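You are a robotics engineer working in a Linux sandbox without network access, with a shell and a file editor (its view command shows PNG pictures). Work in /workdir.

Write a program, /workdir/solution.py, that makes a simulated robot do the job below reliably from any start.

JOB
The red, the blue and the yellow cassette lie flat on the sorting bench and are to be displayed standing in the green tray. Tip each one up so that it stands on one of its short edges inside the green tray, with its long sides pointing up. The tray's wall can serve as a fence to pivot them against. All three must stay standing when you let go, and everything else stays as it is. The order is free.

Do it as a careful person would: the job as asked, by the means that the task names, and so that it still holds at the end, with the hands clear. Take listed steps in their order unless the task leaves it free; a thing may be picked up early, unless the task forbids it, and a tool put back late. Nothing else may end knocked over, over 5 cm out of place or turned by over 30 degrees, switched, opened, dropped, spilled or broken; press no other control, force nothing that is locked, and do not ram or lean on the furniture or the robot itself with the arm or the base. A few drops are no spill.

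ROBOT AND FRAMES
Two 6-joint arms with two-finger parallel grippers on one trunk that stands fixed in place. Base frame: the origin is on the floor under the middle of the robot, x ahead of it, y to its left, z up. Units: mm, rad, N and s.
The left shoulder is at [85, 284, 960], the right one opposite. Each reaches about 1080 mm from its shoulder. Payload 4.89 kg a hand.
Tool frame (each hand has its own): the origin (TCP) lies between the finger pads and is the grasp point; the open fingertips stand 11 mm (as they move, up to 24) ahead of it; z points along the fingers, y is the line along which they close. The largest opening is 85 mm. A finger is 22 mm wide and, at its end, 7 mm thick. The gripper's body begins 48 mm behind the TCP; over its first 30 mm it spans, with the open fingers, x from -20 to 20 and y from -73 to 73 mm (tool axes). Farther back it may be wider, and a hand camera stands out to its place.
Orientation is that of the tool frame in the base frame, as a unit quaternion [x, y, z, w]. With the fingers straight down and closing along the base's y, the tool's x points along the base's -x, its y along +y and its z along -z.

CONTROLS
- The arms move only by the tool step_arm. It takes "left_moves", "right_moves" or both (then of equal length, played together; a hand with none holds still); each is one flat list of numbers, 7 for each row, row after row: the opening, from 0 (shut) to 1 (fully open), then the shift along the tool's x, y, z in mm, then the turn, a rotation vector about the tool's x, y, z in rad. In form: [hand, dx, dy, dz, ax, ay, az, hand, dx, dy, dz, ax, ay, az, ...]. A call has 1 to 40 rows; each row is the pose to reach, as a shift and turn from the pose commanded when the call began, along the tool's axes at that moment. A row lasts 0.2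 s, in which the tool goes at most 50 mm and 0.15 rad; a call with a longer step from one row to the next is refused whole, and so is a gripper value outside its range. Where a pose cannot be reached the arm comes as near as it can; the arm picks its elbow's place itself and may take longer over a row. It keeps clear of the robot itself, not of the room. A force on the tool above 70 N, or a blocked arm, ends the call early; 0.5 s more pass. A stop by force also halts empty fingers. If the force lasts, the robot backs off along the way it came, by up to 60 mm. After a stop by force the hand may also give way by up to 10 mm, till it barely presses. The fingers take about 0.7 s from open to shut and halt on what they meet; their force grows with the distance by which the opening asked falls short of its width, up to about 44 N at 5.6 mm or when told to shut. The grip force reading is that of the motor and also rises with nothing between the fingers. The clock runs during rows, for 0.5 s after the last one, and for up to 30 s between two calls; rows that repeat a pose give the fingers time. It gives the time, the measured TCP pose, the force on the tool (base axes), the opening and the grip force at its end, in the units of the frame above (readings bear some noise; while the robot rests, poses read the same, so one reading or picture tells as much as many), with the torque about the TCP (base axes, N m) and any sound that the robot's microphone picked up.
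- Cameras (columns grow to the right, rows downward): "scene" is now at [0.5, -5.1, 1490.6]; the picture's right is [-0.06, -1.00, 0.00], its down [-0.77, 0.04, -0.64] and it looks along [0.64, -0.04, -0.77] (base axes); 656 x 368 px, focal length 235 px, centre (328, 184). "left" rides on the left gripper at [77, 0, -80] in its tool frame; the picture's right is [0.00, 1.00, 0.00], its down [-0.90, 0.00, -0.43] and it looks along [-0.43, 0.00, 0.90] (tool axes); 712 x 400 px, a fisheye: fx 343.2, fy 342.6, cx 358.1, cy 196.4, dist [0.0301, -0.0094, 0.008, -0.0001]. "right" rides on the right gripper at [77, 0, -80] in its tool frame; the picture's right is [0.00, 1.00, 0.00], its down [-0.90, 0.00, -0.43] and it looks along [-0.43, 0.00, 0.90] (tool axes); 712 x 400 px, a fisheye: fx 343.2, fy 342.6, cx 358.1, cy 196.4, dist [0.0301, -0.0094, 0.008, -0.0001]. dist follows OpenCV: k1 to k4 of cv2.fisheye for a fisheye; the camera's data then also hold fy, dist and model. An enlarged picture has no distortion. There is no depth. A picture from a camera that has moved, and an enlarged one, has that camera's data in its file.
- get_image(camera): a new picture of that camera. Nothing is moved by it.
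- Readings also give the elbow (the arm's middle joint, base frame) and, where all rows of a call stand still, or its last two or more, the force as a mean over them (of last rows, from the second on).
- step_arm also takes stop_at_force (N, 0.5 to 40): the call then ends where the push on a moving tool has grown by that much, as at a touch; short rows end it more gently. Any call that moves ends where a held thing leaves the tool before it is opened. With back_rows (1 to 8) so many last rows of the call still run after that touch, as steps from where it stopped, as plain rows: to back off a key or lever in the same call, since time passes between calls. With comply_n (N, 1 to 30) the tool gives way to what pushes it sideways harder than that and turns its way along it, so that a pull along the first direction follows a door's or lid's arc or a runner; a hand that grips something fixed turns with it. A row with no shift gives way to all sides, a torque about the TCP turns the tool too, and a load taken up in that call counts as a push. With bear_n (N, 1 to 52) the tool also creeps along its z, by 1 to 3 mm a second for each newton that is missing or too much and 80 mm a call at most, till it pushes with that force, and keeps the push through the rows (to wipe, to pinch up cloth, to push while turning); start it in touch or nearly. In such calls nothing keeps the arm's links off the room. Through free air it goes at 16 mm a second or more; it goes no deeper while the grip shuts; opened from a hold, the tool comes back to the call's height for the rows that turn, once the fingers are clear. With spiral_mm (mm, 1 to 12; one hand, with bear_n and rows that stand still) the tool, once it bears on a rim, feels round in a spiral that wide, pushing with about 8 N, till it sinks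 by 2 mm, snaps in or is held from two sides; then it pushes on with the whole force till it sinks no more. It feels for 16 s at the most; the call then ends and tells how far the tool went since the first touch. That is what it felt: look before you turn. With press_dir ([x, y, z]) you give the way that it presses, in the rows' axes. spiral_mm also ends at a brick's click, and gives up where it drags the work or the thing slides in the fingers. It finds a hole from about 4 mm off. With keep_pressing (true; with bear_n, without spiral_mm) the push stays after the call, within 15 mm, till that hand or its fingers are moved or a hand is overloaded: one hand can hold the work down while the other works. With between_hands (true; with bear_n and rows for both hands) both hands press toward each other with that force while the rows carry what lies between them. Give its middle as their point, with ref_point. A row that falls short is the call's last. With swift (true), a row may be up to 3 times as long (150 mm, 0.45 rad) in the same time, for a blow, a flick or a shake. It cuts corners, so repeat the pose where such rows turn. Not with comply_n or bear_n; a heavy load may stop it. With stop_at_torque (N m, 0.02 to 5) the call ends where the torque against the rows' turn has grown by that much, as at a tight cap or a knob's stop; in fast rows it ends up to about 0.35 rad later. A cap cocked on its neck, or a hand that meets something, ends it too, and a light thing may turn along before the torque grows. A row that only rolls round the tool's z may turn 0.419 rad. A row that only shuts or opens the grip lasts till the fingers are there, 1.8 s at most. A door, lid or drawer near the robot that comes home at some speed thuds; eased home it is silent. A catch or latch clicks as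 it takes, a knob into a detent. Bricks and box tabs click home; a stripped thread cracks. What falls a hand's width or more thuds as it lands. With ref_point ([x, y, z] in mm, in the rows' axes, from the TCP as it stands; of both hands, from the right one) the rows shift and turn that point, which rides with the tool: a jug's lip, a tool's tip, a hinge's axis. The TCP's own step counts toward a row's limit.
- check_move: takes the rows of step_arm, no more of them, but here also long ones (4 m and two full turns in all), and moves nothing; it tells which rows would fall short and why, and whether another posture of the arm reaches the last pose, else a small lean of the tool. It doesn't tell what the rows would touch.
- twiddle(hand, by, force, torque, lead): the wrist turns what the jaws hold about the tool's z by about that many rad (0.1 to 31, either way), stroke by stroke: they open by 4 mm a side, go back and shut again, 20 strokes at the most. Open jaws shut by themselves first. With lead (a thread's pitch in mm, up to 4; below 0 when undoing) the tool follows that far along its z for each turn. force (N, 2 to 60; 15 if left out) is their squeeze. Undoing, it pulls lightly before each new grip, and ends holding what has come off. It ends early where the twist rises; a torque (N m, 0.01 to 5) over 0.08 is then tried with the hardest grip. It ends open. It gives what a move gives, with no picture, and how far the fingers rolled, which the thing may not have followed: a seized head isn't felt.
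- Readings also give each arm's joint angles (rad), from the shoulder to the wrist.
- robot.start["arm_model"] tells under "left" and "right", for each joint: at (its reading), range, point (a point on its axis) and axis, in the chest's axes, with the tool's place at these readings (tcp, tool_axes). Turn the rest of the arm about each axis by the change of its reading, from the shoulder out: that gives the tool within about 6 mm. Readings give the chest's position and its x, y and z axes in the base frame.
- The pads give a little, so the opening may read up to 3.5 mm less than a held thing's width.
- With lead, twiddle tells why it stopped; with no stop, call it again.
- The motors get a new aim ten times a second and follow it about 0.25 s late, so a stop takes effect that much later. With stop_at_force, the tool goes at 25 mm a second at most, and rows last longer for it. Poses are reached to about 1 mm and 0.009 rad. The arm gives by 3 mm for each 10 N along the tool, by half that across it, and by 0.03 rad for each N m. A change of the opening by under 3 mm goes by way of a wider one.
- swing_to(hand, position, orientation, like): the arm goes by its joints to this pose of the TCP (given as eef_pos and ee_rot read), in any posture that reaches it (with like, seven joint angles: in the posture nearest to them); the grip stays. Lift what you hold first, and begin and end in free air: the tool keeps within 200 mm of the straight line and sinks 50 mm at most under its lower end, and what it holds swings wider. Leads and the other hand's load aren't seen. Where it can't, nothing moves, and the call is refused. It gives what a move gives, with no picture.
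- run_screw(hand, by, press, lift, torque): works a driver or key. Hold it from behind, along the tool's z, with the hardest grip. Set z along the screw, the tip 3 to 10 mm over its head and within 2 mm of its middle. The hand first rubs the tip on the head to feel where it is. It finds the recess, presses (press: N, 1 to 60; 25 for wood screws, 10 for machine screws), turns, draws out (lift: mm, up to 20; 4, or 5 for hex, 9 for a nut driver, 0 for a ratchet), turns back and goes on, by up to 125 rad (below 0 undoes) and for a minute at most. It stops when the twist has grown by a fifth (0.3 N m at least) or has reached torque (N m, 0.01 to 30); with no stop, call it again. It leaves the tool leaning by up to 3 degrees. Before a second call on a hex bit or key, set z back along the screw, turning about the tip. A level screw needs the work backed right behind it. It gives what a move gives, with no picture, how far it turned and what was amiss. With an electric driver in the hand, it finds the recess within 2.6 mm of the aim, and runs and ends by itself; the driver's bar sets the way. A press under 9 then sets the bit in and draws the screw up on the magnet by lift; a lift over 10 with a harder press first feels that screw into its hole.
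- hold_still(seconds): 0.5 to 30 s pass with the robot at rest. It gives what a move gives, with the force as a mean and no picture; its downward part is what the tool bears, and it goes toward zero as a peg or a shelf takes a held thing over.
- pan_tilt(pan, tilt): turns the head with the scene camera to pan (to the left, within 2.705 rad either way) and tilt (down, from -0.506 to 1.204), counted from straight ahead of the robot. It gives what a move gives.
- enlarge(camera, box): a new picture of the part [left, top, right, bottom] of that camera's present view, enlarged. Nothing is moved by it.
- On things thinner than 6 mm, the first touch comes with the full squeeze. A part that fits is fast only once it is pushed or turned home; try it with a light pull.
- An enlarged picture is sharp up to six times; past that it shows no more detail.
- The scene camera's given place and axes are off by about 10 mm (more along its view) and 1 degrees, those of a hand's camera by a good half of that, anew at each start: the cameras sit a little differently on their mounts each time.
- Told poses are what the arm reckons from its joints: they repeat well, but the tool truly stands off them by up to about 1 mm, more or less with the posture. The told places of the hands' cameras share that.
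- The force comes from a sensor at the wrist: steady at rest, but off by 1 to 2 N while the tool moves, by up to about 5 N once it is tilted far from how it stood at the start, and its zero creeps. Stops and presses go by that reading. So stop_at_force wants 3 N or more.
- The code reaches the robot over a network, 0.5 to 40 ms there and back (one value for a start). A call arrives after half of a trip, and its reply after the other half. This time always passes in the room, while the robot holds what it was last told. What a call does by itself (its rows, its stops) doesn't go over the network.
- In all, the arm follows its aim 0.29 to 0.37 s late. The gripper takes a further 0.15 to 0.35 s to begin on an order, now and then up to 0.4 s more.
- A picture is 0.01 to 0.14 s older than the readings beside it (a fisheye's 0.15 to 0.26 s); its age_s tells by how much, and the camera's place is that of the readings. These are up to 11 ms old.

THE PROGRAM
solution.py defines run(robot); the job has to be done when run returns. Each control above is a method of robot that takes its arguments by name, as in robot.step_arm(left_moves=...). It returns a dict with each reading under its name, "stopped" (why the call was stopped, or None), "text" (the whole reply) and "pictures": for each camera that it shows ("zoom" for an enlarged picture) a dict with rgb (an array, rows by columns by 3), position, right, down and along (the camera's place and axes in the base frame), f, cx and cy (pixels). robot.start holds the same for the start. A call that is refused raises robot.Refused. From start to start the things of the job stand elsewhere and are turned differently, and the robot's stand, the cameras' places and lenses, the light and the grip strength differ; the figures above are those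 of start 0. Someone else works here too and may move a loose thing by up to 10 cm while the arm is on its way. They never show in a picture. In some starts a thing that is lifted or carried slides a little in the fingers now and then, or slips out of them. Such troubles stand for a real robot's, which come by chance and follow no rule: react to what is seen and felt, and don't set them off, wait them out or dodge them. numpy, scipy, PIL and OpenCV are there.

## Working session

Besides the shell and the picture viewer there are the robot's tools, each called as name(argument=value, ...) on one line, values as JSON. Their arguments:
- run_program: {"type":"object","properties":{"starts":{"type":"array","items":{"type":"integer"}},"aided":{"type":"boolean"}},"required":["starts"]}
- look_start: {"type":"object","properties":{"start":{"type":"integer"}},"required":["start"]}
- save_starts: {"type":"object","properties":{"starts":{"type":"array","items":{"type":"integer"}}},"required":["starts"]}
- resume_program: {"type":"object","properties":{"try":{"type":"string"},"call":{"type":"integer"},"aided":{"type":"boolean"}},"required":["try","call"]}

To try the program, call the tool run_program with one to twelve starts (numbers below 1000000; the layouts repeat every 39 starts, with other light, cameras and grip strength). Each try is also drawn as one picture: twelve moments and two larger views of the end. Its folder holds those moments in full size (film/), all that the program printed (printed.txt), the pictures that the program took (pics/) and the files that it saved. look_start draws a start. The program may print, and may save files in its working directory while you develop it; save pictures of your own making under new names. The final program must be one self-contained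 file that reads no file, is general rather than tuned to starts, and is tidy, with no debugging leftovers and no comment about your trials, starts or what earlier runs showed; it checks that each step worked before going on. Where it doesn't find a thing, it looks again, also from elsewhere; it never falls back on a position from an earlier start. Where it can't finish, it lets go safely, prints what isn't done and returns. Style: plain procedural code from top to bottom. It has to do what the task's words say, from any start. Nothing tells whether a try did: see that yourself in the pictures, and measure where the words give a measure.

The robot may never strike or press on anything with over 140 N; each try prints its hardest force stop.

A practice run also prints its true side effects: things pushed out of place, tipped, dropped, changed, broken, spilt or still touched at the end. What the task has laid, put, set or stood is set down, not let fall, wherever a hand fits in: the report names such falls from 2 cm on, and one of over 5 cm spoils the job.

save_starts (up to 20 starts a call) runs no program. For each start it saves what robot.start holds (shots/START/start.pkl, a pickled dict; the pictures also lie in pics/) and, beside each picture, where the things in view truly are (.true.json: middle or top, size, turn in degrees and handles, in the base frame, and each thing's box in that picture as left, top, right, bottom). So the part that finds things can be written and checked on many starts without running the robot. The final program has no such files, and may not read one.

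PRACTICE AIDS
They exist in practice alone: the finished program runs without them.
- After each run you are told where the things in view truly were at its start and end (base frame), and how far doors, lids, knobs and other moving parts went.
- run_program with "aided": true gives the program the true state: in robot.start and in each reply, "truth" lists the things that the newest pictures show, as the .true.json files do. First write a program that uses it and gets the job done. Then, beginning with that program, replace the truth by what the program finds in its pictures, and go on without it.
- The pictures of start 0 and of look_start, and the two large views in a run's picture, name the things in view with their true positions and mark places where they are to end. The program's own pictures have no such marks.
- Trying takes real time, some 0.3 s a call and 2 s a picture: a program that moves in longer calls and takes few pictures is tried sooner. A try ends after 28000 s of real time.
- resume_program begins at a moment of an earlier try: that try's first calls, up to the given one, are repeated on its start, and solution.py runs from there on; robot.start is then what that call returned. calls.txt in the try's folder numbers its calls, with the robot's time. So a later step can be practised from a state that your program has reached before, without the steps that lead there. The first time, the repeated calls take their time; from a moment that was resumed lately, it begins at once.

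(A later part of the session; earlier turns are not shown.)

run_program(starts=[0,1,2,3,5,6,7,8], aided=true)

```text
start 0: the program ran to its end; ended at 204 s after 111 calls; force stops 0; side effects: none; picture: runs/009_start0/film.png
truly, at the start (base frame, mm): cassette middle [729.0, 489.0, 806.0], turned -68.0 degrees; sell tray top [701.0, 20.0, 804.0], turned -75.0 degrees; cassette middle [757.0, -252.0, 806.0], turned -153.0 degrees; cassette middle [903.0, 26.0, 806.0], turned -83.0 degrees; tray middle [701.0, 20.0, 825.0], turned -75.0 degrees; hinged disc case lid middle [934.0, 430.0, 809.0], turned to -0.0 degrees (shut 0.0, open 120.0); hinged disc case middle [935.0, 430.0, 804.0], turned -90.0 degrees; battery tester contact slider middle [937.0, -275.0, 837.0], slid to 0.0 (shut 0.0, open 13.0); battery middle [900.0, -390.0, 825.0], turned -33.0 degrees; battery middle [900.0, -426.0, 825.0], turned -56.0 degrees
truly, at the end (base frame, mm): cassette middle [638.0, 42.0, 854.0], turned -143.0 degrees; sell tray top [701.0, 20.0, 804.0], turned -75.0 degrees; cassette middle [710.0, -15.0, 854.0], turned 50.0 degrees; cassette middle [744.0, 69.0, 854.0], turned 50.0 degrees
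truly, parts that move: hinged disc case lid turns from 0 (shut) to 120 (open) degrees: -0 at the start, -0 to -0 on the way, -0 at the end; battery tester contact slider slides from 0 (shut) to 13 (open) mm: 0 at the start, 0 to 0 on the way, 0 at the end; disc cleaner crank turns from 0 (shut) to 360 (open) degrees: 0 at the start, 0 to 0 on the way, 0 at the end; disc cleaner lid turns from 0 (shut) to 100 (open) degrees: -0 at the start, -0 to -0 on the way, -0 at the end; cassette rewinder lid turns from 0 (shut) to 100 (open) degrees: -0 at the start, -0 to -0 on the way, -0 at the end; cassette rewinder crank turns from 0 (shut) to 360 (open) degrees: 0 at the start, 0 to 0 on the way, 0 at the end; music box lid turns from 0 (shut) to 100 (open) degrees: -0 at the start, -0 to -0 on the way, -0 at the end; music box crank turns from 0 (shut) to 360 (open) degrees: 0 at the start, 0 to 0 on the way, 0 at the end
[710.0, -15.0, 854.0], 56.0, 90), ('c', [744.0, 69.0, 854.0], 46.0, 90), ('t', [701.0, 20.0, 825.0], -75.0, 0)]
[92] find_near   blue <711.4,-13.9,852.8 yaw12 xz89.4 zz0.01> -> <710.8,-11.7,852.3 yaw-127 xz89.7 zz-0.00>
[92] plan_grasp  red -> (left,<720.2,515.2,822.3 yaw-69 xz45.0 zz-0.71>,30.0)
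[95] look #34 left <713.9,531.8,885.2 yaw-69 xz45.0 zz-0.71> [('c', [729.0, 489.0, 806.0], -68.0, 0), ('c', [710.0, -15.0, 854.0], 56.0, 90), ('c', [744.0, 69.0, 854.0], 46.0, 90)]
[95] find_near   red <731.0,487.2,806.0 yaw-69 xz0.0 zz1.00> -> <730.4,490.2,805.3 yaw-69 xz-0.6 zz1.00>
[95] approach  left red <720.2,515.2,822.3 yaw-69 xz45.0 zz-0.71> -> <719.4,518.1,822.3 yaw-69 xz45.0 zz-0.71>
[99] set_grip  left 0 -> 64.0
[100] pick  red left <720.2,515.2,822.3 yaw-69 xz45.0 zz-0.71> -> <10.3,0.0,32.8 yaw0 xz45.0 zz-0.71>
[103] look #35 left <625.5,37.6,954.3 yaw-166 xz-45.2 zz-0.70> [('c', [641.0, 42.0, 922.0], 79.0, 90), ('c', [710.0, -15.0, 854.0], 56.0, 90), ('c', [744.0, 69.0, 854.0], 46.0, 90), ('t', [701.0, 20.0, 825.0], -75.0, 0)]
[103] find_near   red <641.0,41.6,923.9 yaw34 xz-89.8 zz-0.00> -> <643.5,41.8,922.7 yaw41 xz-88.3 zz-0.03>
[103] held_pose   red <10.3,0.0,32.8 yaw0 xz45.0 zz-0.71> -> <9.4,-0.0,35.4 yaw0 xz46.3 zz-0.69>
[103] check_tray   (<744.3,69.2,852.6 yaw-63 xz89.8 zz0.00>,<711.4,-13.9,852.8 yaw12 xz89.4 zz0.01>,<643.4,42.3,922.7 yaw17 xz-88.5 zz-0.03>) -> True
[106]   stop t=194.9 stopped in row 10 (left hand): the force on the tool changed by as much as was asked; the commanded pose now lies on the row's line, as far along as the tool got [623.6, 38.0, 886.6] [1.5, 1.1, -0.4] 64.0
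[107] look #36 left <623.6,38.0,886.6 yaw-165 xz-43.8 zz-0.72> [('c', [639.0, 42.0, 854.0], -175.0, 89), ('c', [710.0, -15.0, 854.0], 52.0, 90), ('c', [744.0, 69.0, 854.0], 52.0, 90), ('t', [701.0, 20.0, 825.0], -75.0, 0)]
[107] find_near   red <640.8,42.4,854.6 yaw-22 xz-89.8 zz-0.00> -> <640.7,41.8,854.6 yaw90 xz-89.3 zz-0.00>
[107] held_pose   red <9.4,-0.0,35.4 yaw0 xz46.3 zz-0.69> -> <9.5,-0.0,35.3 yaw0 xz46.4 zz-0.69>
[107] stand  red left <10.3,0.0,32.8 yaw0 xz45.0 zz-0.71> -> True
[108] set_grip  left 85.0 -> 85.0
[110] look #37 left <606.8,33.9,949.5 yaw-165 xz-43.8 zz-0.72> [('c', [638.0, 42.0, 854.0], -143.0, 90), ('c', [710.0, -15.0, 854.0], 50.0, 90), ('c', [744.0, 69.0, 854.0], 50.0, 90), ('t', [701.0, 20.0, 825.0], -75.0, 0)]
[110] find_near   red <640.6,42.3,854.6 yaw-16 xz-89.8 zz-0.00> -> <640.4,41.9,856.4 yaw16 xz-85.1 zz-0.09>
Not done: []

start 1: the program ran to its end; ended at 193 s after 99 calls; force stops 0; side effects: rewinder crank was changed; picture: runs/009_start1/film.png
truly, at the start (base frame, mm): cassette middle [654.0, 268.0, 806.0], turned 166.0 degrees; sell tray top [750.0, -41.0, 804.0], turned -131.0 degrees; cassette middle [786.0, -365.0, 806.0], turned 170.0 degrees; cassette middle [974.0, -11.0, 806.0], turned 15.0 degrees; tray middle [750.0, -41.0, 825.0], turned -131.0 degrees; battery middle [900.0, -390.0, 825.0], turned -33.0 degrees; battery tester contact slider middle [937.0, -275.0, 837.0], slid to 0.0 (shut 0.0, open 13.0); battery middle [900.0, -426.0, 825.0], turned -56.0 degrees; battery middle [900.0, -462.0, 825.0], turned -47.0 degrees; battery middle [940.0, -390.0, 825.0], turned -71.0 degrees; battery middle [940.0, -426.0, 825.0], turned -59.0 degrees; battery tester middle [960.0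, -240.0, 825.0], turned -90.0 degrees
truly, at the end (base frame, mm): cassette middle [656.0, 267.0, 806.0], turned 166.0 degrees; sell tray top [750.0, -41.0, 804.0], turned -131.0 degrees; cassette middle [787.0, -364.0, 806.0], turned 168.0 degrees; cassette middle [807.0, -28.0, 854.0], turned -108.0 degrees
truly, parts that move: battery tester contact slider slides from 0 (shut) to 13 (open) mm: 0 at the start, 0 to 0 on the way, 0 at the end; hinged disc case lid turns from 0 (shut) to 120 (open) degrees: -0 at the start, -0 to -0 on the way, -0 at the end; disc cleaner crank turns from 0 (shut) to 360 (open) degrees: 0 at the start, 0 to 0 on the way, 0 at the end; disc cleaner lid turns from 0 (shut) to 100 (open) degrees: -0 at the start, -0 to -0 on the way, -0 at the end; cassette rewinder lid turns from 0 (shut) to 100 (open) degrees: -0 at the start, -0 to -0 on the way, -0 at the end; cassette rewinder crank turns from 0 (shut) to 360 (open) degrees: 0 at the start, -95.1 to 0 on the way, -95.1 at the end; mantel clock winding key turns from 0 (shut) to 360 (open) degrees: 0 at the start, 0 to 0 on the way, 0 at the end; music box lid turns from 0 (shut) to 100 (open) degrees: -0 at the start, -0 to -0 on the way, -0 at the end
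w-99 xz-53.9 zz-0.59> -> None
[75] held_pose   yellow <13.2,0.0,30.3 yaw0 xz31.4 zz-0.85> -> None
[75] stand  yellow left <12.9,-0.0,27.3 yaw0 xz30.1 zz-0.86> -> True
[76] set_grip  left 85.0 -> 85.0
[78] look #30 left <812.1,11.2,937.0 yaw81 xz-58.6 zz-0.52> [('c', [654.0, 268.0, 806.0], 166.0, 0), ('c', [786.0, -365.0, 806.0], 170.0, 0), ('c', [807.0, -28.0, 854.0], -108.0, 90), ('t', [750.0, -41.0, 825.0], -131.0, 0)]
[78] find_near   yellow <806.7,-28.9,852.4 yaw-154 xz-89.9 zz-0.00> -> <808.8,-28.8,851.7 yaw24 xz-89.7 zz0.00>
[78] plan_grasp  red -> (left,<684.3,256.3,822.3 yaw165 xz45.0 zz-0.71>,20.1)
[78] plan_grasp  blue -> (right,<755.3,-357.4,822.3 yaw-22 xz45.0 zz-0.71>,20.1)
[81] look #31 left <701.7,251.6,885.0 yaw165 xz45.0 zz-0.71> [('c', [654.0, 268.0, 806.0], 166.0, 0), ('c', [786.0, -365.0, 806.0], 170.0, 0), ('c', [807.0, -28.0, 854.0], -108.0, 90), ('t', [750.0, -41.0, 825.0], -131.0, 0)]
[81] find_near   red <655.3,263.8,806.0 yaw165 xz0.0 zz1.00> -> <655.5,268.4,806.2 yaw166 xz0.2 zz1.00>
[81] approach  left red <684.3,256.3,822.3 yaw165 xz45.0 zz-0.71> -> <684.6,261.1,822.3 yaw166 xz45.0 zz-0.71>
[85] set_grip  left 0 -> 64.0
[86]   stop t=159.2 stopped in row 6 (left hand): the held thing left the tool; the commanded pose is now the measured one [684.6, 261.1, 905.3] [2.8, 2.1, 1.8] 0.0
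[86] pick  red left <684.3,256.3,822.3 yaw165 xz45.0 zz-0.71> -> <9.5,0.0,32.5 yaw0 xz45.0 zz-0.71>
[86] stand  red left <9.5,0.0,32.5 yaw0 xz45.0 zz-0.71> -> False
[87] set_grip  left 85.0 -> 85.0
[87] plan_grasp  blue -> (right,<755.3,-357.4,822.3 yaw-22 xz45.0 zz-0.71>,20.1)
[91] look #32 right <739.3,-350.3,884.7 yaw-22 xz45.1 zz-0.71> [('c', [656.0, 267.0, 806.0], 166.0, 0), ('c', [786.0, -365.0, 806.0], 170.0, 0), ('c', [807.0, -28.0, 854.0], -108.0, 90), ('t', [750.0, -41.0, 825.0], -131.0, 0)]
[91] find_near   blue <784.5,-363.5,806.0 yaw170 xz0.0 zz1.00> -> <786.8,-364.9,806.0 yaw170 xz0.7 zz1.00>
[91] approach  right blue <755.3,-357.4,822.3 yaw-22 xz45.0 zz-0.71> -> <757.5,-358.9,822.3 yaw-22 xz45.0 zz-0.71>
[95] set_grip  right 0 -> 67.5
[96]   stop t=183.0 stopped in row 6 (right hand): the held thing left the tool; the commanded pose is now the measured one [756.9, -358.0, 904.2] [-1.5, -0.3, -0.1] 0.0
[96] pick  blue right <755.3,-357.4,822.3 yaw-22 xz45.0 zz-0.71> -> <9.8,-0.0,32.5 yaw180 xz-44.7 zz-0.71>
[96] stand  blue right <9.8,-0.0,32.5 yaw180 xz-44.7 zz-0.71> -> False
[97] set_grip  right 85.0 -> 85.0
Not done: ['red', 'blue']

start 2: the program ran to its end; ended at 225 s after 119 calls; force stops 0; side effects: none; picture: runs/009_start2/film.png
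truly, at the start (base frame, mm): cassette middle [768.0, 247.0, 806.0], turned 143.0 degrees; sell tray top [740.0, -42.0, 804.0], turned 95.0 degrees; cassette middle [816.0, -424.0, 806.0], turned 104.0 degrees; cassette middle [955.0, -42.0, 806.0], turned 7.0 degrees; tray middle [740.0, -42.0, 825.0], turned 95.0 degrees; battery tester contact slider middle [937.0, -325.0, 837.0], slid to 0.0 (shut 0.0, open 13.0); battery middle [900.0, -440.0, 825.0], turned -33.0 degrees; battery middle [900.0, -476.0, 825.0], turned -56.0 degrees; battery tester middle [960.0, -290.0, 825.0], turned -90.0 degrees; battery middle [940.0, -440.0, 825.0], turned -71.0 degrees; battery middle [900.0, -512.0, 825.0], turned -47.0 degrees
truly, at the end (base frame, mm): cassette middle [779.0, 247.0, 806.0], turned 143.0 degrees; sell tray top [740.0, -42.0, 804.0], turned 95.0 degrees; cassette middle [731.0, -68.0, 854.0], turned 39.0 degrees; cassette middle [772.0, 6.0, 854.0], turned -141.0 degrees
truly, parts that move: battery tester contact slider slides from 0 (shut) to 13 (open) mm: 0 at the start, 0 to 0 on the way, 0 at the end; disc cleaner lid turns from 0 (shut) to 100 (open) degrees: -0 at the start, -0 to -0 on the way, -0 at the end; disc cleaner crank turns from 0 (shut) to 360 (open) degrees: 0 at the start, 0 to 0 on the way, 0 at the end; hinged disc case lid turns from 0 (shut) to 120 (open) degrees: -0 at the start, -0 to -0 on the way, -0 at the end; cassette rewinder lid turns from 0 (shut) to 100 (open) degrees: -0 at the start, -0 to -0 on the way, -0 at the end; cassette rewinder crank turns from 0 (shut) to 360 (open) degrees: 0 at the start, 0 to 0 on the way, 0 at the end; music box lid turns from 0 (shut) to 100 (open) degrees: -0 at the start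, -0 to -0 on the way, -0 at the end; music box crank turns from 0 (shut) to 360 (open) degrees: 0 at the start, 0 to 0 on the way, 0 at the end
9 xz89.9 zz-0.00> -> <735.8,-75.3,923.2 yaw-169 xz88.9 zz-0.02>
[107] held_pose   blue <15.6,0.0,40.5 yaw180 xz-44.4 zz-0.72> -> <15.8,0.0,41.6 yaw180 xz-45.4 zz-0.70>
[107] check_tray   (<772.8,4.9,853.8 yaw-36 xz-89.7 zz-0.00>,<736.0,-77.5,923.2 yaw-176 xz88.9 zz-0.02>) -> True
[109] look #37 right <728.1,-79.0,964.4 yaw-174 xz-44.8 zz-0.71> [('c', [779.0, 247.0, 806.0], 143.0, 0), ('c', [744.0, -77.0, 926.0], 13.0, 89), ('c', [772.0, 6.0, 854.0], 139.0, 90), ('t', [740.0, -42.0, 825.0], 95.0, 0)]
[109] find_near   blue <746.1,-77.1,923.7 yaw164 xz89.8 zz-0.00> -> <745.0,-74.8,924.4 yaw8 xz89.3 zz0.01>
[109] held_pose   blue <15.8,0.0,41.6 yaw180 xz-45.4 zz-0.70> -> <15.9,0.0,40.6 yaw180 xz-44.6 zz-0.71>
[109] check_tray   (<772.8,4.9,853.8 yaw-36 xz-89.7 zz-0.00>,<745.3,-77.2,924.4 yaw12 xz89.3 zz0.01>) -> True
[111] look #38 right <714.8,-70.7,964.0 yaw-175 xz-45.1 zz-0.71> [('c', [779.0, 247.0, 806.0], 143.0, 0), ('c', [731.0, -69.0, 926.0], 15.0, 89), ('c', [772.0, 6.0, 854.0], 139.0, 90), ('t', [740.0, -42.0, 825.0], 95.0, 0)]
[111] find_near   blue <732.2,-69.3,924.1 yaw18 xz89.7 zz0.01> -> <732.4,-66.8,924.4 yaw-32 xz89.8 zz0.00>
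[111] held_pose   blue <15.9,0.0,40.6 yaw180 xz-44.6 zz-0.71> -> <15.4,0.0,40.6 yaw180 xz-44.8 zz-0.71>
[111] check_tray   (<772.8,4.9,853.8 yaw-36 xz-89.7 zz-0.00>,<732.6,-69.3,924.5 yaw31 xz89.8 zz0.00>) -> True
[114]   stop t=215.6 stopped in row 12 (right hand): the force on the tool changed by as much as was asked; the commanded pose now lies on the row's line, as far along as the tool got [714.1, -70.0, 892.0] [1.0, -1.0, -0.8] 63.9
[115] look #39 right <714.1,-70.0,892.0 yaw-175 xz-45.7 zz-0.70> [('c', [779.0, 247.0, 806.0], 143.0, 0), ('c', [731.0, -68.0, 854.0], -121.0, 90), ('c', [772.0, 6.0, 854.0], 95.0, 90), ('t', [740.0, -42.0, 825.0], 95.0, 0)]
[115] find_near   blue <732.3,-68.5,852.6 yaw-175 xz89.5 zz-0.01> -> <732.5,-66.1,852.4 yaw-103 xz90.0 zz-0.00>
[115] held_pose   blue <15.4,0.0,40.6 yaw180 xz-44.8 zz-0.71> -> <15.3,0.0,41.0 yaw180 xz-44.3 zz-0.72>
[115] stand  blue right <9.8,0.0,33.3 yaw180 xz-45.3 zz-0.70> -> True
[116] set_grip  right 85.0 -> 85.2
[118] look #40 right <696.6,-72.0,954.7 yaw-175 xz-45.7 zz-0.70> [('c', [779.0, 247.0, 806.0], 143.0, 0), ('c', [731.0, -68.0, 854.0], 39.0, 90), ('c', [772.0, 6.0, 854.0], -141.0, 90), ('t', [740.0, -42.0, 825.0], 95.0, 0)]
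[118] find_near   blue <732.7,-68.5,852.4 yaw-179 xz90.0 zz-0.00> -> <732.9,-66.0,852.3 yaw-90 xz89.7 zz-0.00>
Not done: ['red']

start 3: the program ran to its end; ended at 184 s after 102 calls; force stops 0; side effects: none; picture: runs/009_start3/film.png
truly, at the start (base frame, mm): cassette middle [731.0, 230.0, 806.0], turned 164.0 degrees; sell tray top [733.0, 20.0, 804.0], turned 93.0 degrees; cassette middle [841.0, -190.0, 806.0], turned 100.0 degrees; cassette middle [1086.0, -161.0, 806.0], turned -164.0 degrees; tray middle [733.0, 20.0, 825.0], turned 93.0 degrees; battery tester contact slider middle [937.0, -275.0, 837.0], slid to 0.0 (shut 0.0, open 13.0); battery middle [900.0, -390.0, 825.0], turned -33.0 degrees; battery middle [900.0, -426.0, 825.0], turned -56.0 degrees; battery tester middle [960.0, -240.0, 825.0], turned -90.0 degrees; battery middle [940.0, -390.0, 825.0], turned -71.0 degrees; battery middle [900.0, -462.0, 825.0], turned -47.0 degrees; battery middle [940.0, -426.0, 825.0], turned -59.0 degrees
truly, at the end (base frame, mm): cassette middle [689.0, 242.0, 806.0], turned 163.0 degrees; sell tray top [733.0, 20.0, 804.0], turned 93.0 degrees; cassette middle [783.0, 59.0, 854.0], turned -175.0 degrees; cassette middle [1082.0, -73.0, 806.0], turned -31.0 degrees
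truly, parts that move: battery tester contact slider slides from 0 (shut) to 13 (open) mm: 0 at the start, 0 to 0 on the way, 0 at the end; hinged disc case lid turns from 0 (shut) to 120 (open) degrees: -0 at the start, -0 to -0 on the way, -0 at the end; disc cleaner crank turns from 0 (shut) to 360 (open) degrees: 0 at the start, 0 to 0 on the way, 0 at the end; disc cleaner lid turns from 0 (shut) to 100 (open) degrees: -0 at the start, -0 to -0 on the way, -0 at the end; cassette rewinder lid turns from 0 (shut) to 100 (open) degrees: -0 at the start, -0 to -0 on the way, -0 at the end; cassette rewinder crank turns from 0 (shut) to 360 (open) degrees: 0 at the start, -0.1 to 0 on the way, -0.1 at the end; mantel clock winding key turns from 0 (shut) to 360 (open) degrees: 0 at the start, 0 to 0 on the way, 0 at the end; music box lid turns from 0 (shut) to 100 (open) degrees: -0 at the start, -0 to -0 on the way, -0 at the end
230.0, 806.0], 164.0, 0), ('c', [783.0, 59.0, 925.0], -173.0, 89), ('c', [1082.0, -73.0, 806.0], -31.0, 180), ('t', [733.0, 20.0, 825.0], 93.0, 0)]
[83] find_near   blue <785.7,59.2,923.5 yaw-156 xz-89.8 zz0.00> -> <785.6,60.0,924.0 yaw-122 xz-89.7 zz0.00>
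[83] held_pose   blue <14.8,0.0,39.1 yaw0 xz42.3 zz-0.74> -> <14.6,0.0,38.8 yaw0 xz42.3 zz-0.74>
[83] check_tray   (<733.4,226.8,806.0 yaw163 xz0.0 zz1.00>,<785.7,59.2,924.0 yaw-155 xz-89.8 zz0.00>) -> True
[86]   stop t=146.8 stopped in row 11 (right hand): the force on the tool changed by as much as was asked; the commanded pose now lies on the row's line, as far along as the tool got [767.6, 58.4, 890.2] [-1.2, -0.5, 1.2] 64.1
[87] look #32 right <767.6,58.4,890.2 yaw-177 xz-48.3 zz-0.67> [('c', [731.0, 230.0, 806.0], 164.0, 0), ('c', [784.0, 59.0, 854.0], -177.0, 90), ('c', [1082.0, -73.0, 806.0], -31.0, 180), ('t', [733.0, 20.0, 825.0], 93.0, 0)]
[87] find_near   blue <786.9,59.3,853.5 yaw4 xz-89.4 zz-0.01> -> <786.1,60.1,853.4 yaw2 xz-89.4 zz-0.01>
[87] held_pose   blue <14.6,0.0,38.8 yaw0 xz42.3 zz-0.74> -> <15.1,0.0,38.3 yaw0 xz42.3 zz-0.74>
[87] stand  blue right <10.9,-0.0,30.7 yaw0 xz40.0 zz-0.77> -> True
[88] set_grip  right 85.0 -> 84.7
[90] look #33 right <749.0,57.3,952.4 yaw-177 xz-47.8 zz-0.67> [('c', [731.0, 230.0, 806.0], 164.0, 0), ('c', [783.0, 59.0, 854.0], -175.0, 90), ('c', [1082.0, -73.0, 806.0], -31.0, 180), ('t', [733.0, 20.0, 825.0], 93.0, 0)]
[90] find_near   blue <786.1,59.3,853.4 yaw4 xz-89.4 zz-0.01> -> <786.1,60.0,852.9 yaw110 xz-89.8 zz0.00>
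[90] plan_grasp  red -> (left,<704.7,235.5,822.3 yaw-17 xz45.0 zz-0.71>,30.0)
[94] look #34 left <687.3,240.9,884.2 yaw-17 xz45.2 zz-0.70> [('c', [731.0, 230.0, 806.0], 164.0, 0), ('c', [783.0, 59.0, 854.0], -175.0, 90), ('c', [1082.0, -73.0, 806.0], -31.0, 180), ('t', [733.0, 20.0, 825.0], 93.0, 0)]
[94] find_near   red <733.4,226.8,806.0 yaw163 xz0.0 zz1.00> -> <729.7,226.9,804.5 yaw164 xz0.4 zz1.00>
[94] approach  left red <704.7,235.5,822.3 yaw-17 xz45.0 zz-0.71> -> <700.9,235.3,822.3 yaw-16 xz45.0 zz-0.71>
[98] set_grip  left 0 -> 64.1
[99]   stop t=174.6 stopped in row 6 (left hand): the held thing left the tool; the commanded pose is now the measured one [655.9, 248.5, 906.9] [-1.1, -0.9, 2.4] 0.0
[99] pick  red left <704.7,235.5,822.3 yaw-17 xz45.0 zz-0.71> -> <9.1,0.0,32.2 yaw180 xz-45.2 zz-0.70>
[99] stand  red left <9.1,0.0,32.2 yaw180 xz-45.2 zz-0.70> -> False
[100] set_grip  left 85.0 -> 84.7
Not done: ['red', 'yellow']

start 5: the program ran to its end; ended at 311 s after 153 calls; force stops 0; side effects: none; picture: runs/009_start5/film.png
truly, at the start (base frame, mm): cassette middle [714.0, 373.0, 806.0], turned 65.0 degrees; sell tray top [705.0, 6.0, 804.0], turned 61.0 degrees; cassette middle [728.0, -375.0, 806.0], turned -112.0 degrees; cassette middle [987.0, -35.0, 806.0], turned 176.0 degrees; tray middle [705.0, 6.0, 825.0], turned 61.0 degrees
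truly, at the end (base frame, mm): cassette middle [770.0, 9.0, 854.0], turned -35.0 degrees; sell tray top [705.0, 6.0, 804.0], turned 61.0 degrees; cassette middle [672.0, 63.0, 854.0], turned -31.0 degrees; cassette middle [687.0, -30.0, 854.0], turned 145.0 degrees
truly, parts that move: disc cleaner lid turns from 0 (shut) to 100 (open) degrees: -0 at the start, -0 to -0 on the way, -0 at the end; disc cleaner crank turns from 0 (shut) to 360 (open) degrees: 0 at the start, 0 to 0 on the way, 0 at the end; hinged disc case lid turns from 0 (shut) to 120 (open) degrees: -0 at the start, -0 to -0 on the way, -0 at the end; cassette rewinder lid turns from 0 (shut) to 100 (open) degrees: -0 at the start, -0 to -0 on the way, -0 at the end; cassette rewinder crank turns from 0 (shut) to 360 (open) degrees: 0 at the start, -5.2 to 0 on the way, -5.2 at the end; mantel clock winding key turns from 0 (shut) to 360 (open) degrees: 0 at the start, 0 to 0 on the way, 0 at the end; music box lid turns from 0 (shut) to 100 (open) degrees: -0 at the start, -0 to -0 on the way, -0 at the end; battery tester contact slider slides from 0 (shut) to 13 (open) mm: 0 at the start, 0 to 0 on the way, 0 at the end
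.3 zz1.00>
[134] approach  right blue <740.9,-347.7,822.3 yaw-112 xz45.0 zz-0.71> -> <738.9,-346.8,822.3 yaw-112 xz45.0 zz-0.71>
[138] set_grip  right 0 -> 64.0
[139] pick  blue right <740.9,-347.7,822.3 yaw-112 xz45.0 zz-0.71> -> <9.2,0.0,33.2 yaw0 xz45.0 zz-0.71>
[142] look #40 right <659.4,70.1,953.4 yaw151 xz-44.9 zz-0.71> [('c', [770.0, 9.0, 854.0], -16.0, 90), ('c', [674.0, 62.0, 923.0], -39.0, 90), ('c', [687.0, -30.0, 854.0], 163.0, 90), ('t', [705.0, 6.0, 825.0], 61.0, 0)]
[142] find_near   blue <674.2,62.0,923.4 yaw141 xz-90.0 zz0.00> -> <676.5,61.7,923.2 yaw-30 xz-88.2 zz-0.03>
[142] held_pose   blue <9.2,0.0,33.2 yaw0 xz45.0 zz-0.71> -> <7.8,0.0,34.8 yaw0 xz46.8 zz-0.68>
[142] check_tray   (<686.5,-27.5,854.8 yaw-36 xz88.9 zz0.02>,<768.8,9.3,852.5 yaw28 xz-89.7 zz-0.00>,<676.1,60.9,923.2 yaw-29 xz-88.2 zz-0.03>) -> True
[145]   stop t=289.8 stopped in row 11 (right hand): the force on the tool changed by as much as was asked; the commanded pose now lies on the row's line, as far along as the tool got [658.7, 70.8, 885.2] [1.2, -1.1, -0.1] 64.0
[146] look #41 right <658.7,70.8,885.2 yaw151 xz-43.4 zz-0.73> [('c', [770.0, 9.0, 854.0], -32.0, 90), ('c', [673.0, 63.0, 854.0], 150.0, 89), ('c', [687.0, -30.0, 854.0], 147.0, 90), ('t', [705.0, 6.0, 825.0], 61.0, 0)]
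[146] find_near   blue <674.7,61.9,854.5 yaw-25 xz-89.7 zz-0.00> -> <660.2,47.7,869.3 yaw-115 xz-2.0 zz0.04>
[146] held_pose   blue <7.8,0.0,34.8 yaw0 xz46.8 zz-0.68> -> <1.8,-0.0,20.1 yaw0 xz44.2 zz-0.72>
[146] stand  blue right <9.2,0.0,33.2 yaw0 xz45.0 zz-0.71> -> True
[147] set_grip  right 85.0 -> 85.2
[149] look #42 right <643.7,78.6,948.4 yaw151 xz-43.4 zz-0.73> [('c', [770.0, 9.0, 854.0], -35.0, 90), ('c', [672.0, 63.0, 854.0], -31.0, 90), ('c', [687.0, -30.0, 854.0], 145.0, 90), ('t', [705.0, 6.0, 825.0], 61.0, 0)]
[149] find_near   blue <669.6,64.7,869.3 yaw150 xz-87.6 zz0.04> -> <674.2,63.1,854.1 yaw161 xz-89.5 zz0.01>
[149] plan_grasp  blue -> (left,<656.5,72.0,900.0 yaw151 xz-42.6 zz-0.74>,30.0)
[152] look #43 left <640.7,80.3,962.8 yaw151 xz-42.4 zz-0.74> [('c', [770.0, 9.0, 854.0], -35.0, 90), ('c', [672.0, 63.0, 854.0], -31.0, 90), ('c', [687.0, -30.0, 854.0], 145.0, 90), ('t', [705.0, 6.0, 825.0], 61.0, 0)]
[152] find_near   blue <669.6,64.7,869.3 yaw150 xz-87.6 zz0.04> -> <668.4,63.6,852.5 yaw-24 xz-89.1 zz-0.02>
[152] approach  left blue <656.5,72.0,900.0 yaw151 xz-42.6 zz-0.74> -> None
[152] pick  blue left <656.5,72.0,900.0 yaw151 xz-42.6 zz-0.74> -> None
Not done: []

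start 6: the program ran to its end; ended at 172 s after 90 calls; force stops 0; side effects: rewinder crank was changed; picture: runs/009_start6/film.png
truly, at the start (base frame, mm): cassette middle [724.0, 457.0, 806.0], turned -152.0 degrees; sell tray top [694.0, -38.0, 804.0], turned 2.0 degrees; cassette middle [749.0, -438.0, 806.0], turned 3.0 degrees; cassette middle [994.0, -39.0, 806.0], turned 84.0 degrees; hinged disc case lid middle [934.0, 380.0, 809.0], turned to -0.0 degrees (shut 0.0, open 120.0); hinged disc case middle [935.0, 380.0, 804.0], turned -90.0 degrees; disc cleaner crank middle [1003.0, 490.0, 855.0], turned to 0.0 degrees (shut 0.0, open 360.0); cassette rewinder lid middle [977.0, 120.0, 879.0], turned to -0.0 degrees (shut 0.0, open 100.0); tray middle [694.0, -38.0, 825.0], turned 2.0 degrees; disc cleaner lid middle [979.0, 600.0, 866.0], turned to -0.0 degrees (shut 0.0, open 100.0); cassette rewinder middle [980.0, 120.0, 837.0], turned -90.0 degrees; disc cleaner middle [992.0, 600.0, 830.0], turned -90.0 degrees
truly, at the end (base frame, mm): cassette middle [690.0, 425.0, 806.0], turned -155.0 degrees; sell tray top [694.0, -38.0, 804.0], turned 2.0 degrees; cassette middle [719.0, -324.0, 806.0], turned -77.0 degrees; cassette middle [941.0, -108.0, 806.0], turned 85.0 degrees
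truly, parts that move: hinged disc case lid turns from 0 (shut) to 120 (open) degrees: -0 at the start, -0 to -0 on the way, -0 at the end; disc cleaner crank turns from 0 (shut) to 360 (open) degrees: 0 at the start, 0 to 0 on the way, 0 at the end; cassette rewinder lid turns from 0 (shut) to 100 (open) degrees: -0 at the start, -0 to -0 on the way, -0 at the end; disc cleaner lid turns from 0 (shut) to 100 (open) degrees: -0 at the start, -0 to -0 on the way, -0 at the end; cassette rewinder crank turns from 0 (shut) to 360 (open) degrees: 0 at the start, -70.1 to 0 on the way, -70.1 at the end; mantel clock winding key turns from 0 (shut) to 360 (open) degrees: 0 at the start, 0 to 0 on the way, 0 at the end; music box lid turns from 0 (shut) to 100 (open) degrees: -0 at the start, -0 to -0 on the way, -0 at the end; battery tester contact slider slides from 0 (shut) to 13 (open) mm: 0 at the start, 0 to 0 on the way, 0 at the end
4.1 yaw-152 xz-0.5 zz1.00>
[61] approach  left red <751.7,473.2,822.3 yaw-152 xz45.0 zz-0.71> -> <752.7,472.3,822.3 yaw-152 xz45.0 zz-0.71>
[65] set_grip  left 0 -> 64.1
[66] pick  red left <751.7,473.2,822.3 yaw-152 xz45.0 zz-0.71> -> <9.8,-0.0,33.1 yaw0 xz45.4 zz-0.70>
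[67]   stop t=119.3 stopped in row 12 (left hand): the held thing left the tool; the commanded pose is now the measured one [777.7, 359.1, 1005.9] [-0.7, 0.6, -0.2] 0.0
[67] stand  red left <9.8,-0.0,33.1 yaw0 xz45.4 zz-0.70> -> False
[68] set_grip  left 85.0 -> 84.8
[68] plan_grasp  yellow -> (right,<988.9,-67.9,822.3 yaw78 xz45.0 zz-0.71>,22.0)
[68] plan_grasp  blue -> (right,<717.9,-442.8,822.3 yaw3 xz45.0 zz-0.71>,22.0)
[72] look #27 right <984.8,-85.2,885.2 yaw78 xz44.8 zz-0.71> [('c', [690.0, 425.0, 806.0], -155.0, 0), ('c', [749.0, -438.0, 806.0], 3.0, 0), ('c', [994.0, -39.0, 806.0], 84.0, 0), ('t', [694.0, -38.0, 825.0], 2.0, 0)]
[72] find_near   yellow <992.4,-38.2,806.0 yaw84 xz0.0 zz1.00> -> <993.3,-38.2,806.7 yaw84 xz-0.1 zz1.00>
[72] approach  right yellow <988.9,-67.9,822.3 yaw78 xz45.0 zz-0.71> -> <989.7,-67.9,822.3 yaw78 xz45.0 zz-0.71>
[76] set_grip  right 0 -> 66.1
[77] pick  yellow right <988.9,-67.9,822.3 yaw78 xz45.0 zz-0.71> -> <9.2,-0.0,33.0 yaw0 xz45.4 zz-0.70>
[78]   stop t=143.9 stopped in row 4 (right hand): the held thing left the tool; the commanded pose is now the measured one [969.3, -77.1, 980.4] [-2.2, 1.8, -1.1] 14.4
[78] stand  yellow right <9.2,-0.0,33.0 yaw0 xz45.4 zz-0.70> -> False
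[79] set_grip  right 85.0 -> 85.1
[79] plan_grasp  blue -> (right,<717.9,-442.8,822.3 yaw3 xz45.0 zz-0.71>,22.0)
[81] look #28 right <699.2,-443.4,883.8 yaw3 xz45.3 zz-0.70> [('c', [690.0, 425.0, 806.0], -155.0, 0), ('c', [749.0, -438.0, 806.0], 3.0, 0), ('c', [941.0, -108.0, 806.0], 85.0, 0), ('t', [694.0, -38.0, 825.0], 2.0, 0)]
[81] find_near   blue <747.8,-441.0,806.0 yaw3 xz0.0 zz1.00> -> <748.2,-438.2,806.4 yaw3 xz-1.7 zz1.00>
[81] approach  right blue <717.9,-442.8,822.3 yaw3 xz45.0 zz-0.71> -> <718.3,-440.0,822.3 yaw3 xz45.0 zz-0.71>
[85] set_grip  right 0 -> 64.1
[86] pick  blue right <717.9,-442.8,822.3 yaw3 xz45.0 zz-0.71> -> <9.7,-0.0,32.8 yaw0 xz45.1 zz-0.71>
[87]   stop t=162.2 stopped in row 8 (right hand): the held thing left the tool; the commanded pose is now the measured one [741.0, -383.6, 967.9] [-1.2, -0.6, 0.8] 0.0
[87] stand  blue right <9.7,-0.0,32.8 yaw0 xz45.1 zz-0.71> -> False
[88] set_grip  right 85.0 -> 85.1
Not done: ['red', 'yellow', 'blue']

start 7: the program ran to its end; ended at 218 s after 113 calls; force stops 0; side effects: none; picture: runs/009_start7/film.png
truly, at the start (base frame, mm): cassette middle [713.0, 492.0, 806.0], turned 148.0 degrees; sell tray top [702.0, 26.0, 804.0], turned -155.0 degrees; cassette middle [761.0, -211.0, 806.0], turned 180.0 degrees; cassette middle [921.0, -23.0, 806.0], turned -82.0 degrees; tray middle [702.0, 26.0, 825.0], turned -155.0 degrees
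truly, at the end (base frame, mm): cassette middle [736.0, 82.0, 854.0], turned 1.0 degrees; sell tray top [702.0, 26.0, 804.0], turned -155.0 degrees; cassette middle [638.0, 34.0, 854.0], turned -179.0 degrees; cassette middle [717.0, -6.0, 854.0], turned -179.0 degrees
truly, parts that move: hinged disc case lid turns from 0 (shut) to 120 (open) degrees: -0 at the start, -0 to -0 on the way, -0 at the end; disc cleaner crank turns from 0 (shut) to 360 (open) degrees: 0 at the start, 0 to 0 on the way, 0 at the end; disc cleaner lid turns from 0 (shut) to 100 (open) degrees: -0 at the start, -0 to -0 on the way, -0 at the end; cassette rewinder lid turns from 0 (shut) to 100 (open) degrees: -0 at the start, -0 to -0 on the way, -0 at the end; cassette rewinder crank turns from 0 (shut) to 360 (open) degrees: 0 at the start, 0 to 0 on the way, 0 at the end; mantel clock winding key turns from 0 (shut) to 360 (open) degrees: 0 at the start, 0 to 0 on the way, 0 at the end; battery tester contact slider slides from 0 (shut) to 13 (open) mm: 0 at the start, 0 to 0 on the way, 0 at the end; music box lid turns from 0 (shut) to 100 (open) degrees: -0 at the start, -0 to -0 on the way, -0 at the end
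0, 26.0, 825.0], -155.0, 0)]
[94] find_near   yellow <717.0,-6.0,853.1 yaw11 xz89.4 zz0.01> -> <716.7,-5.7,852.6 yaw-24 xz89.8 zz0.00>
[94] plan_grasp  blue -> (right,<730.5,-210.0,822.3 yaw-6 xz45.0 zz-0.71>,22.0)
[97] look #34 right <712.9,-208.3,885.3 yaw-7 xz45.0 zz-0.71> [('c', [736.0, 82.0, 854.0], 17.0, 90), ('c', [761.0, -211.0, 806.0], 180.0, 0), ('c', [717.0, -6.0, 854.0], -156.0, 90), ('t', [702.0, 26.0, 825.0], -155.0, 0)]
[97] find_near   blue <760.5,-210.8,806.0 yaw180 xz0.0 zz1.00> -> <761.2,-212.3,806.3 yaw180 xz0.8 zz1.00>
[97] approach  right blue <730.5,-210.0,822.3 yaw-6 xz45.0 zz-0.71> -> <731.3,-211.7,822.3 yaw-6 xz45.0 zz-0.71>
[101] set_grip  right 0 -> 65.7
[102] pick  blue right <730.5,-210.0,822.3 yaw-6 xz45.0 zz-0.71> -> <10.1,-0.0,32.7 yaw180 xz-44.9 zz-0.71>
[105] look #35 right <622.9,30.6,953.9 yaw-155 xz-44.9 zz-0.71> [('c', [736.0, 82.0, 854.0], 17.0, 90), ('c', [640.0, 36.0, 925.0], 119.0, 90), ('c', [717.0, -6.0, 854.0], -156.0, 90), ('t', [702.0, 26.0, 825.0], -155.0, 0)]
[105] find_near   blue <637.4,37.5,923.6 yaw12 xz89.8 zz0.00> -> <640.2,36.5,923.0 yaw122 xz84.0 zz-0.01>
[105] held_pose   blue <10.1,-0.0,32.7 yaw180 xz-44.9 zz-0.71> -> <9.0,-0.0,34.7 yaw180 xz-45.7 zz-0.70>
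[105] check_tray   (<717.0,-6.0,853.1 yaw11 xz89.4 zz0.01>,<736.4,82.2,853.4 yaw161 xz-89.8 zz0.00>,<639.3,38.4,923.0 yaw-151 xz89.3 zz-0.01>) -> True
[108]   stop t=208.7 stopped in row 10 (right hand): the force on the tool changed by as much as was asked; the commanded pose now lies on the row's line, as far along as the tool got [621.8, 28.1, 886.4] [1.0, 1.1, -0.8] 65.7
[109] look #36 right <621.8,28.1,886.4 yaw-155 xz-44.5 zz-0.71> [('c', [736.0, 82.0, 854.0], -11.0, 90), ('c', [639.0, 34.0, 857.0], 113.0, 90), ('c', [717.0, -6.0, 854.0], 169.0, 90), ('t', [702.0, 26.0, 825.0], -155.0, 0)]
[109] find_near   blue <637.9,35.8,855.3 yaw-110 xz89.7 zz-0.00> -> <639.2,34.1,855.2 yaw113 xz84.5 zz0.00>
[109] held_pose   blue <9.0,-0.0,34.7 yaw180 xz-45.7 zz-0.70> -> <8.8,-0.0,35.1 yaw180 xz-45.3 zz-0.70>
[109] stand  blue right <10.1,-0.0,32.7 yaw180 xz-44.9 zz-0.71> -> True
[110] set_grip  right 85.0 -> 85.2
[112] look #37 right <605.6,20.8,949.1 yaw-155 xz-44.0 zz-0.72> [('c', [736.0, 82.0, 854.0], 1.0, 90), ('c', [638.0, 34.0, 854.0], -179.0, 90), ('c', [717.0, -6.0, 854.0], -179.0, 90), ('t', [702.0, 26.0, 825.0], -155.0, 0)]
[112] find_near   blue <638.3,36.0,855.2 yaw-16 xz89.7 zz0.00> -> <638.7,34.3,852.3 yaw22 xz89.5 zz0.01>
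Not done: []

start 8: the program ran to its end; ended at 201 s after 104 calls; force stops 0; side effects: none; picture: runs/009_start8/film.png
truly, at the start (base frame, mm): cassette middle [735.0, 254.0, 806.0], turned -91.0 degrees; sell tray top [681.0, 51.0, 804.0], turned -94.0 degrees; cassette middle [815.0, -282.0, 806.0], turned -12.0 degrees; cassette middle [1072.0, -113.0, 806.0], turned -154.0 degrees; tray middle [681.0, 51.0, 825.0], turned -94.0 degrees; battery middle [900.0, -390.0, 825.0], turned -33.0 degrees; battery tester contact slider middle [937.0, -275.0, 837.0], slid to 0.0 (shut 0.0, open 13.0); battery middle [900.0, -426.0, 825.0], turned -56.0 degrees; battery middle [900.0, -462.0, 825.0], turned -47.0 degrees; battery middle [940.0, -390.0, 825.0], turned -71.0 degrees; battery middle [940.0, -426.0, 825.0], turned -59.0 degrees; battery tester middle [960.0, -240.0, 825.0], turned -90.0 degrees
truly, at the end (base frame, mm): cassette middle [675.0, 16.0, 854.0], turned -4.0 degrees; sell tray top [681.0, 51.0, 804.0], turned -94.0 degrees; cassette middle [820.0, -156.0, 806.0], turned -51.0 degrees; cassette middle [736.0, 83.0, 854.0], turned 176.0 degrees
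truly, parts that move: battery tester contact slider slides from 0 (shut) to 13 (open) mm: 0 at the start, 0 to 0 on the way, 0 at the end; hinged disc case lid turns from 0 (shut) to 120 (open) degrees: -0 at the start, -0 to -0 on the way, -0 at the end; disc cleaner crank turns from 0 (shut) to 360 (open) degrees: 0 at the start, 0 to 0 on the way, 0 at the end; disc cleaner lid turns from 0 (shut) to 100 (open) degrees: -0 at the start, -0 to -0 on the way, -0 at the end; cassette rewinder lid turns from 0 (shut) to 100 (open) degrees: -0 at the start, -0 to -0 on the way, -0 at the end; cassette rewinder crank turns from 0 (shut) to 360 (open) degrees: 0 at the start, 0 to 0 on the way, 0 at the end; mantel clock winding key turns from 0 (shut) to 360 (open) degrees: 0 at the start, 0 to 0 on the way, 0 at the end; music box lid turns from 0 (shut) to 100 (open) degrees: -0 at the start, -0 to -0 on the way, -0 at the end
held thing left the tool; the commanded pose is now the measured one [741.5, -129.6, 968.0] [0.3, 2.0, -3.0] 0.0
[84] stand  blue right <10.3,-0.0,32.8 yaw0 xz45.0 zz-0.71> -> False
[85] set_grip  right 85.0 -> 85.2
[85] plan_grasp  red -> (left,<733.7,284.1,822.3 yaw-91 xz45.0 zz-0.71>,30.0)
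[88] look #31 left <734.1,302.0,884.5 yaw-91 xz44.9 zz-0.71> [('c', [735.0, 254.0, 806.0], -91.0, 0), ('c', [820.0, -156.0, 806.0], -51.0, 0), ('c', [736.0, 83.0, 854.0], 44.0, 90), ('t', [681.0, 51.0, 825.0], -94.0, 0)]
[88] find_near   red <733.2,254.1,806.0 yaw-91 xz0.0 zz1.00> -> <734.0,255.6,807.0 yaw-91 xz-0.6 zz1.00>
[88] approach  left red <733.7,284.1,822.3 yaw-91 xz45.0 zz-0.71> -> <734.4,285.6,822.3 yaw-91 xz45.0 zz-0.71>
[92] set_grip  left 0 -> 64.0
[93] pick  red left <733.7,284.1,822.3 yaw-91 xz45.0 zz-0.71> -> <9.2,-0.0,32.9 yaw0 xz45.3 zz-0.70>
[96] look #32 left <659.4,17.1,954.0 yaw176 xz-44.6 zz-0.71> [('c', [676.0, 15.0, 921.0], -102.0, 90), ('c', [820.0, -156.0, 806.0], -51.0, 0), ('c', [736.0, 83.0, 854.0], 44.0, 90), ('t', [681.0, 51.0, 825.0], -94.0, 0)]
[96] find_near   red <675.9,15.6,924.1 yaw-110 xz-89.6 zz0.00> -> <675.7,17.0,921.1 yaw-61 xz-89.1 zz-0.01>
[96] held_pose   red <9.2,-0.0,32.9 yaw0 xz45.3 zz-0.70> -> <11.5,0.0,34.8 yaw0 xz45.9 zz-0.70>
[96] check_tray   (<735.4,83.3,854.1 yaw-140 xz89.4 zz-0.01>,<675.6,15.6,921.1 yaw-39 xz-89.4 zz-0.01>) -> True
[99]   stop t=191.1 stopped in row 5 (left hand): the force on the tool changed by as much as was asked; the commanded pose now lies on the row's line, as far along as the tool got [660.5, 17.4, 893.8] [-0.3, 1.9, 0.8] 64.0
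[100] look #33 left <660.5,17.4,893.8 yaw176 xz-44.2 zz-0.72> [('c', [676.0, 16.0, 854.0], 177.0, 89), ('c', [820.0, -156.0, 806.0], -51.0, 0), ('c', [736.0, 83.0, 854.0], 159.0, 90), ('t', [681.0, 51.0, 825.0], -94.0, 0)]
[100] find_near   red <676.5,16.1,860.8 yaw-22 xz-89.9 zz-0.00> -> <675.5,17.9,853.9 yaw166 xz-89.0 zz0.02>
[100] held_pose   red <11.5,0.0,34.8 yaw0 xz45.9 zz-0.70> -> <17.1,0.0,39.0 yaw0 xz44.8 zz-0.71>
[100] stand  red left <9.2,-0.0,32.9 yaw0 xz45.3 zz-0.70> -> True
[101] set_grip  left 85.0 -> 85.2
[103] look #34 left <643.0,18.6,956.3 yaw176 xz-44.1 zz-0.72> [('c', [675.0, 16.0, 854.0], -4.0, 90), ('c', [820.0, -156.0, 806.0], -51.0, 0), ('c', [736.0, 83.0, 854.0], 176.0, 90), ('t', [681.0, 51.0, 825.0], -94.0, 0)]
[103] find_near   red <675.4,16.2,853.9 yaw178 xz-89.0 zz0.02> -> <675.0,17.8,852.7 yaw145 xz-89.3 zz0.01>
Not done: ['blue']
```

```bash
cd /workdir && for s in 1 2 3 8; do echo == $s; grep -e "set_grip.* 0 " -e "left the tool" -e "pick " -e sound -e tight -e plan_slide -e "approach" runs/009_start$s/printed.txt | sed 's/; the commanded pose.*one//' | cut -c1-150; done; tail -22 runs/009_start6/calls.txt | head -12
```

```text
== 1
[62] approach  left yellow <950.5,-19.0,822.9 yaw15 xz30.0 zz-0.87> -> <951.2,-18.5,822.9 yaw15 xz30.0 zz-0.87>
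[66] set_grip  left 0 -> 64.0
[67] pick  yellow left <950.5,-19.0,822.9 yaw15 xz30.0 zz-0.87> -> <12.9,-0.0,27.3 yaw0 xz30.1 zz-0.86>
[81] approach  left red <684.3,256.3,822.3 yaw165 xz45.0 zz-0.71> -> <684.6,261.1,822.3 yaw166 xz45.0 zz-0.71>
[85] set_grip  left 0 -> 64.0
[86]   stop t=159.2 stopped in row 6 (left hand): the held thing left the tool [684.6, 261.1, 905.3] [2.8, 2.1, 1.8] 0.0
[86] pick  red left <684.3,256.3,822.3 yaw165 xz45.0 zz-0.71> -> <9.5,0.0,32.5 yaw0 xz45.0 zz-0.71>
[91] approach  right blue <755.3,-357.4,822.3 yaw-22 xz45.0 zz-0.71> -> <757.5,-358.9,822.3 yaw-22 xz45.0 zz-0.71>
[95] set_grip  right 0 -> 67.5
[96]   stop t=183.0 stopped in row 6 (right hand): the held thing left the tool [756.9, -358.0, 904.2] [-1.5, -0.3, -0.1] 0.0
[96] pick  blue right <755.3,-357.4,822.3 yaw-22 xz45.0 zz-0.71> -> <9.8,-0.0,32.5 yaw180 xz-44.7 zz-0.71>
== 2
[62] approach  left yellow <930.1,-44.8,822.9 yaw7 xz30.0 zz-0.87> -> <930.9,-45.9,822.9 yaw7 xz30.0 zz-0.87>
[66] set_grip  left 0 -> 63.9
[67] pick  yellow left <930.1,-44.8,822.9 yaw7 xz30.0 zz-0.87> -> <13.2,0.0,26.8 yaw0 xz30.1 zz-0.87>
[83] approach  left red <743.7,263.1,822.3 yaw-37 xz45.0 zz-0.71> -> <743.0,265.4,822.3 yaw-37 xz45.0 zz-0.71>
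[87] set_grip  left 0 -> 63.9
[88] pick  red left <743.7,263.1,822.3 yaw-37 xz45.0 zz-0.71> -> <9.8,-0.0,32.6 yaw180 xz-45.0 zz-0.71>
[89]   stop t=169.9 stopped in row 8 (left hand): the held thing left the tool [749.0, 264.9, 1093.4] [0.5, 0.9, 0.7] 0.0
[94] approach  right blue <808.6,-394.5,822.3 yaw-76 xz45.0 zz-0.71> -> <808.1,-395.2,822.3 yaw-76 xz45.0 zz-0.71>
[98] set_grip  right 0 -> 63.9
[99] pick  blue right <808.6,-394.5,822.3 yaw-76 xz45.0 zz-0.71> -> <9.8,0.0,33.3 yaw180 xz-45.3 zz-0.70>
== 3
[59] approach  right yellow <1055.3,-168.9,822.9 yaw22 xz30.0 zz-0.87> -> <1055.9,-169.9,822.9 yaw22 xz30.0 zz-0.87>
[63] set_grip  right 0 -> 66.0
[64] pick  yellow right <1055.3,-168.9,822.9 yaw22 xz30.0 zz-0.87> -> <18.6,0.0,30.2 yaw180 xz-30.1 zz-0.87>
[65]   stop t=109.0 stopped in row 23 (right hand): the held thing left the tool [913.6, -8.2, 999.6] [-1.5, -0.9, -1.1] 0.0
[71] approach  right blue <846.2,-223.0,822.7 yaw100 xz40.0 zz-0.77> -> <846.3,-217.8,822.7 yaw100 xz40.0 zz-0.77>
[75] set_grip  right 0 -> 64.1
[76] pick  blue right <846.2,-223.0,822.7 yaw100 xz40.0 zz-0.77> -> <10.9,-0.0,30.7 yaw0 xz40.0 zz-0.77>
[94] approach  left red <704.7,235.5,822.3 yaw-17 xz45.0 zz-0.71> -> <700.9,235.3,822.3 yaw-16 xz45.0 zz-0.71>
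[98] set_grip  left 0 -> 64.1
[99]   stop t=174.6 stopped in row 6 (left hand): the held thing left the tool [655.9, 248.5, 906.9] [-1.1, -0.9, 2.4] 0.0
[99] pick  red left <704.7,235.5,822.3 yaw-17 xz45.0 zz-0.71> -> <9.1,0.0,32.2 yaw180 xz-45.2 zz-0.70>
== 8
[59] approach  right yellow <1043.4,-127.0,822.9 yaw26 xz30.0 zz-0.87> -> <1041.8,-126.2,822.9 yaw26 xz30.0 zz-0.87>
[63] set_grip  right 0 -> 64.0
[64] pick  yellow right <1043.4,-127.0,822.9 yaw26 xz30.0 zz-0.87> -> <18.3,-0.0,31.1 yaw180 xz-30.0 zz-0.87>
[78] approach  right blue <784.0,-277.0,822.3 yaw-12 xz45.0 zz-0.71> -> <784.1,-275.0,822.3 yaw-12 xz45.0 zz-0.71>
[82] set_grip  right 0 -> 64.0
[83] pick  blue right <784.0,-277.0,822.3 yaw-12 xz45.0 zz-0.71> -> <10.3,-0.0,32.8 yaw0 xz45.0 zz-0.71>
[84]   stop t=155.1 stopped in row 17 (right hand): the held thing left the tool [741.5, -129.6, 968.0] [0.3, 2.0, -3.0] 0.0
[88] approach  left red <733.7,284.1,822.3 yaw-91 xz45.0 zz-0.71> -> <734.4,285.6,822.3 yaw-91 xz45.0 zz-0.71>
[92] set_grip  left 0 -> 64.0
[93] pick  red left <733.7,284.1,822.3 yaw-91 xz45.0 zz-0.71> -> <9.2,-0.0,32.9 yaw0 xz45.3 zz-0.70>
69 124.9 s step_arm
70 131.2 s step_arm
71 132.4 s step_arm
72 132.4 s get_image
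73 133.7 s step_arm
74 136.4 s step_arm
75 138.6 s step_arm
76 140.7 s step_arm
77 142.5 s step_arm
78 143.9 s step_arm
79 145.8 s step_arm
80 150.3 s step_arm
```

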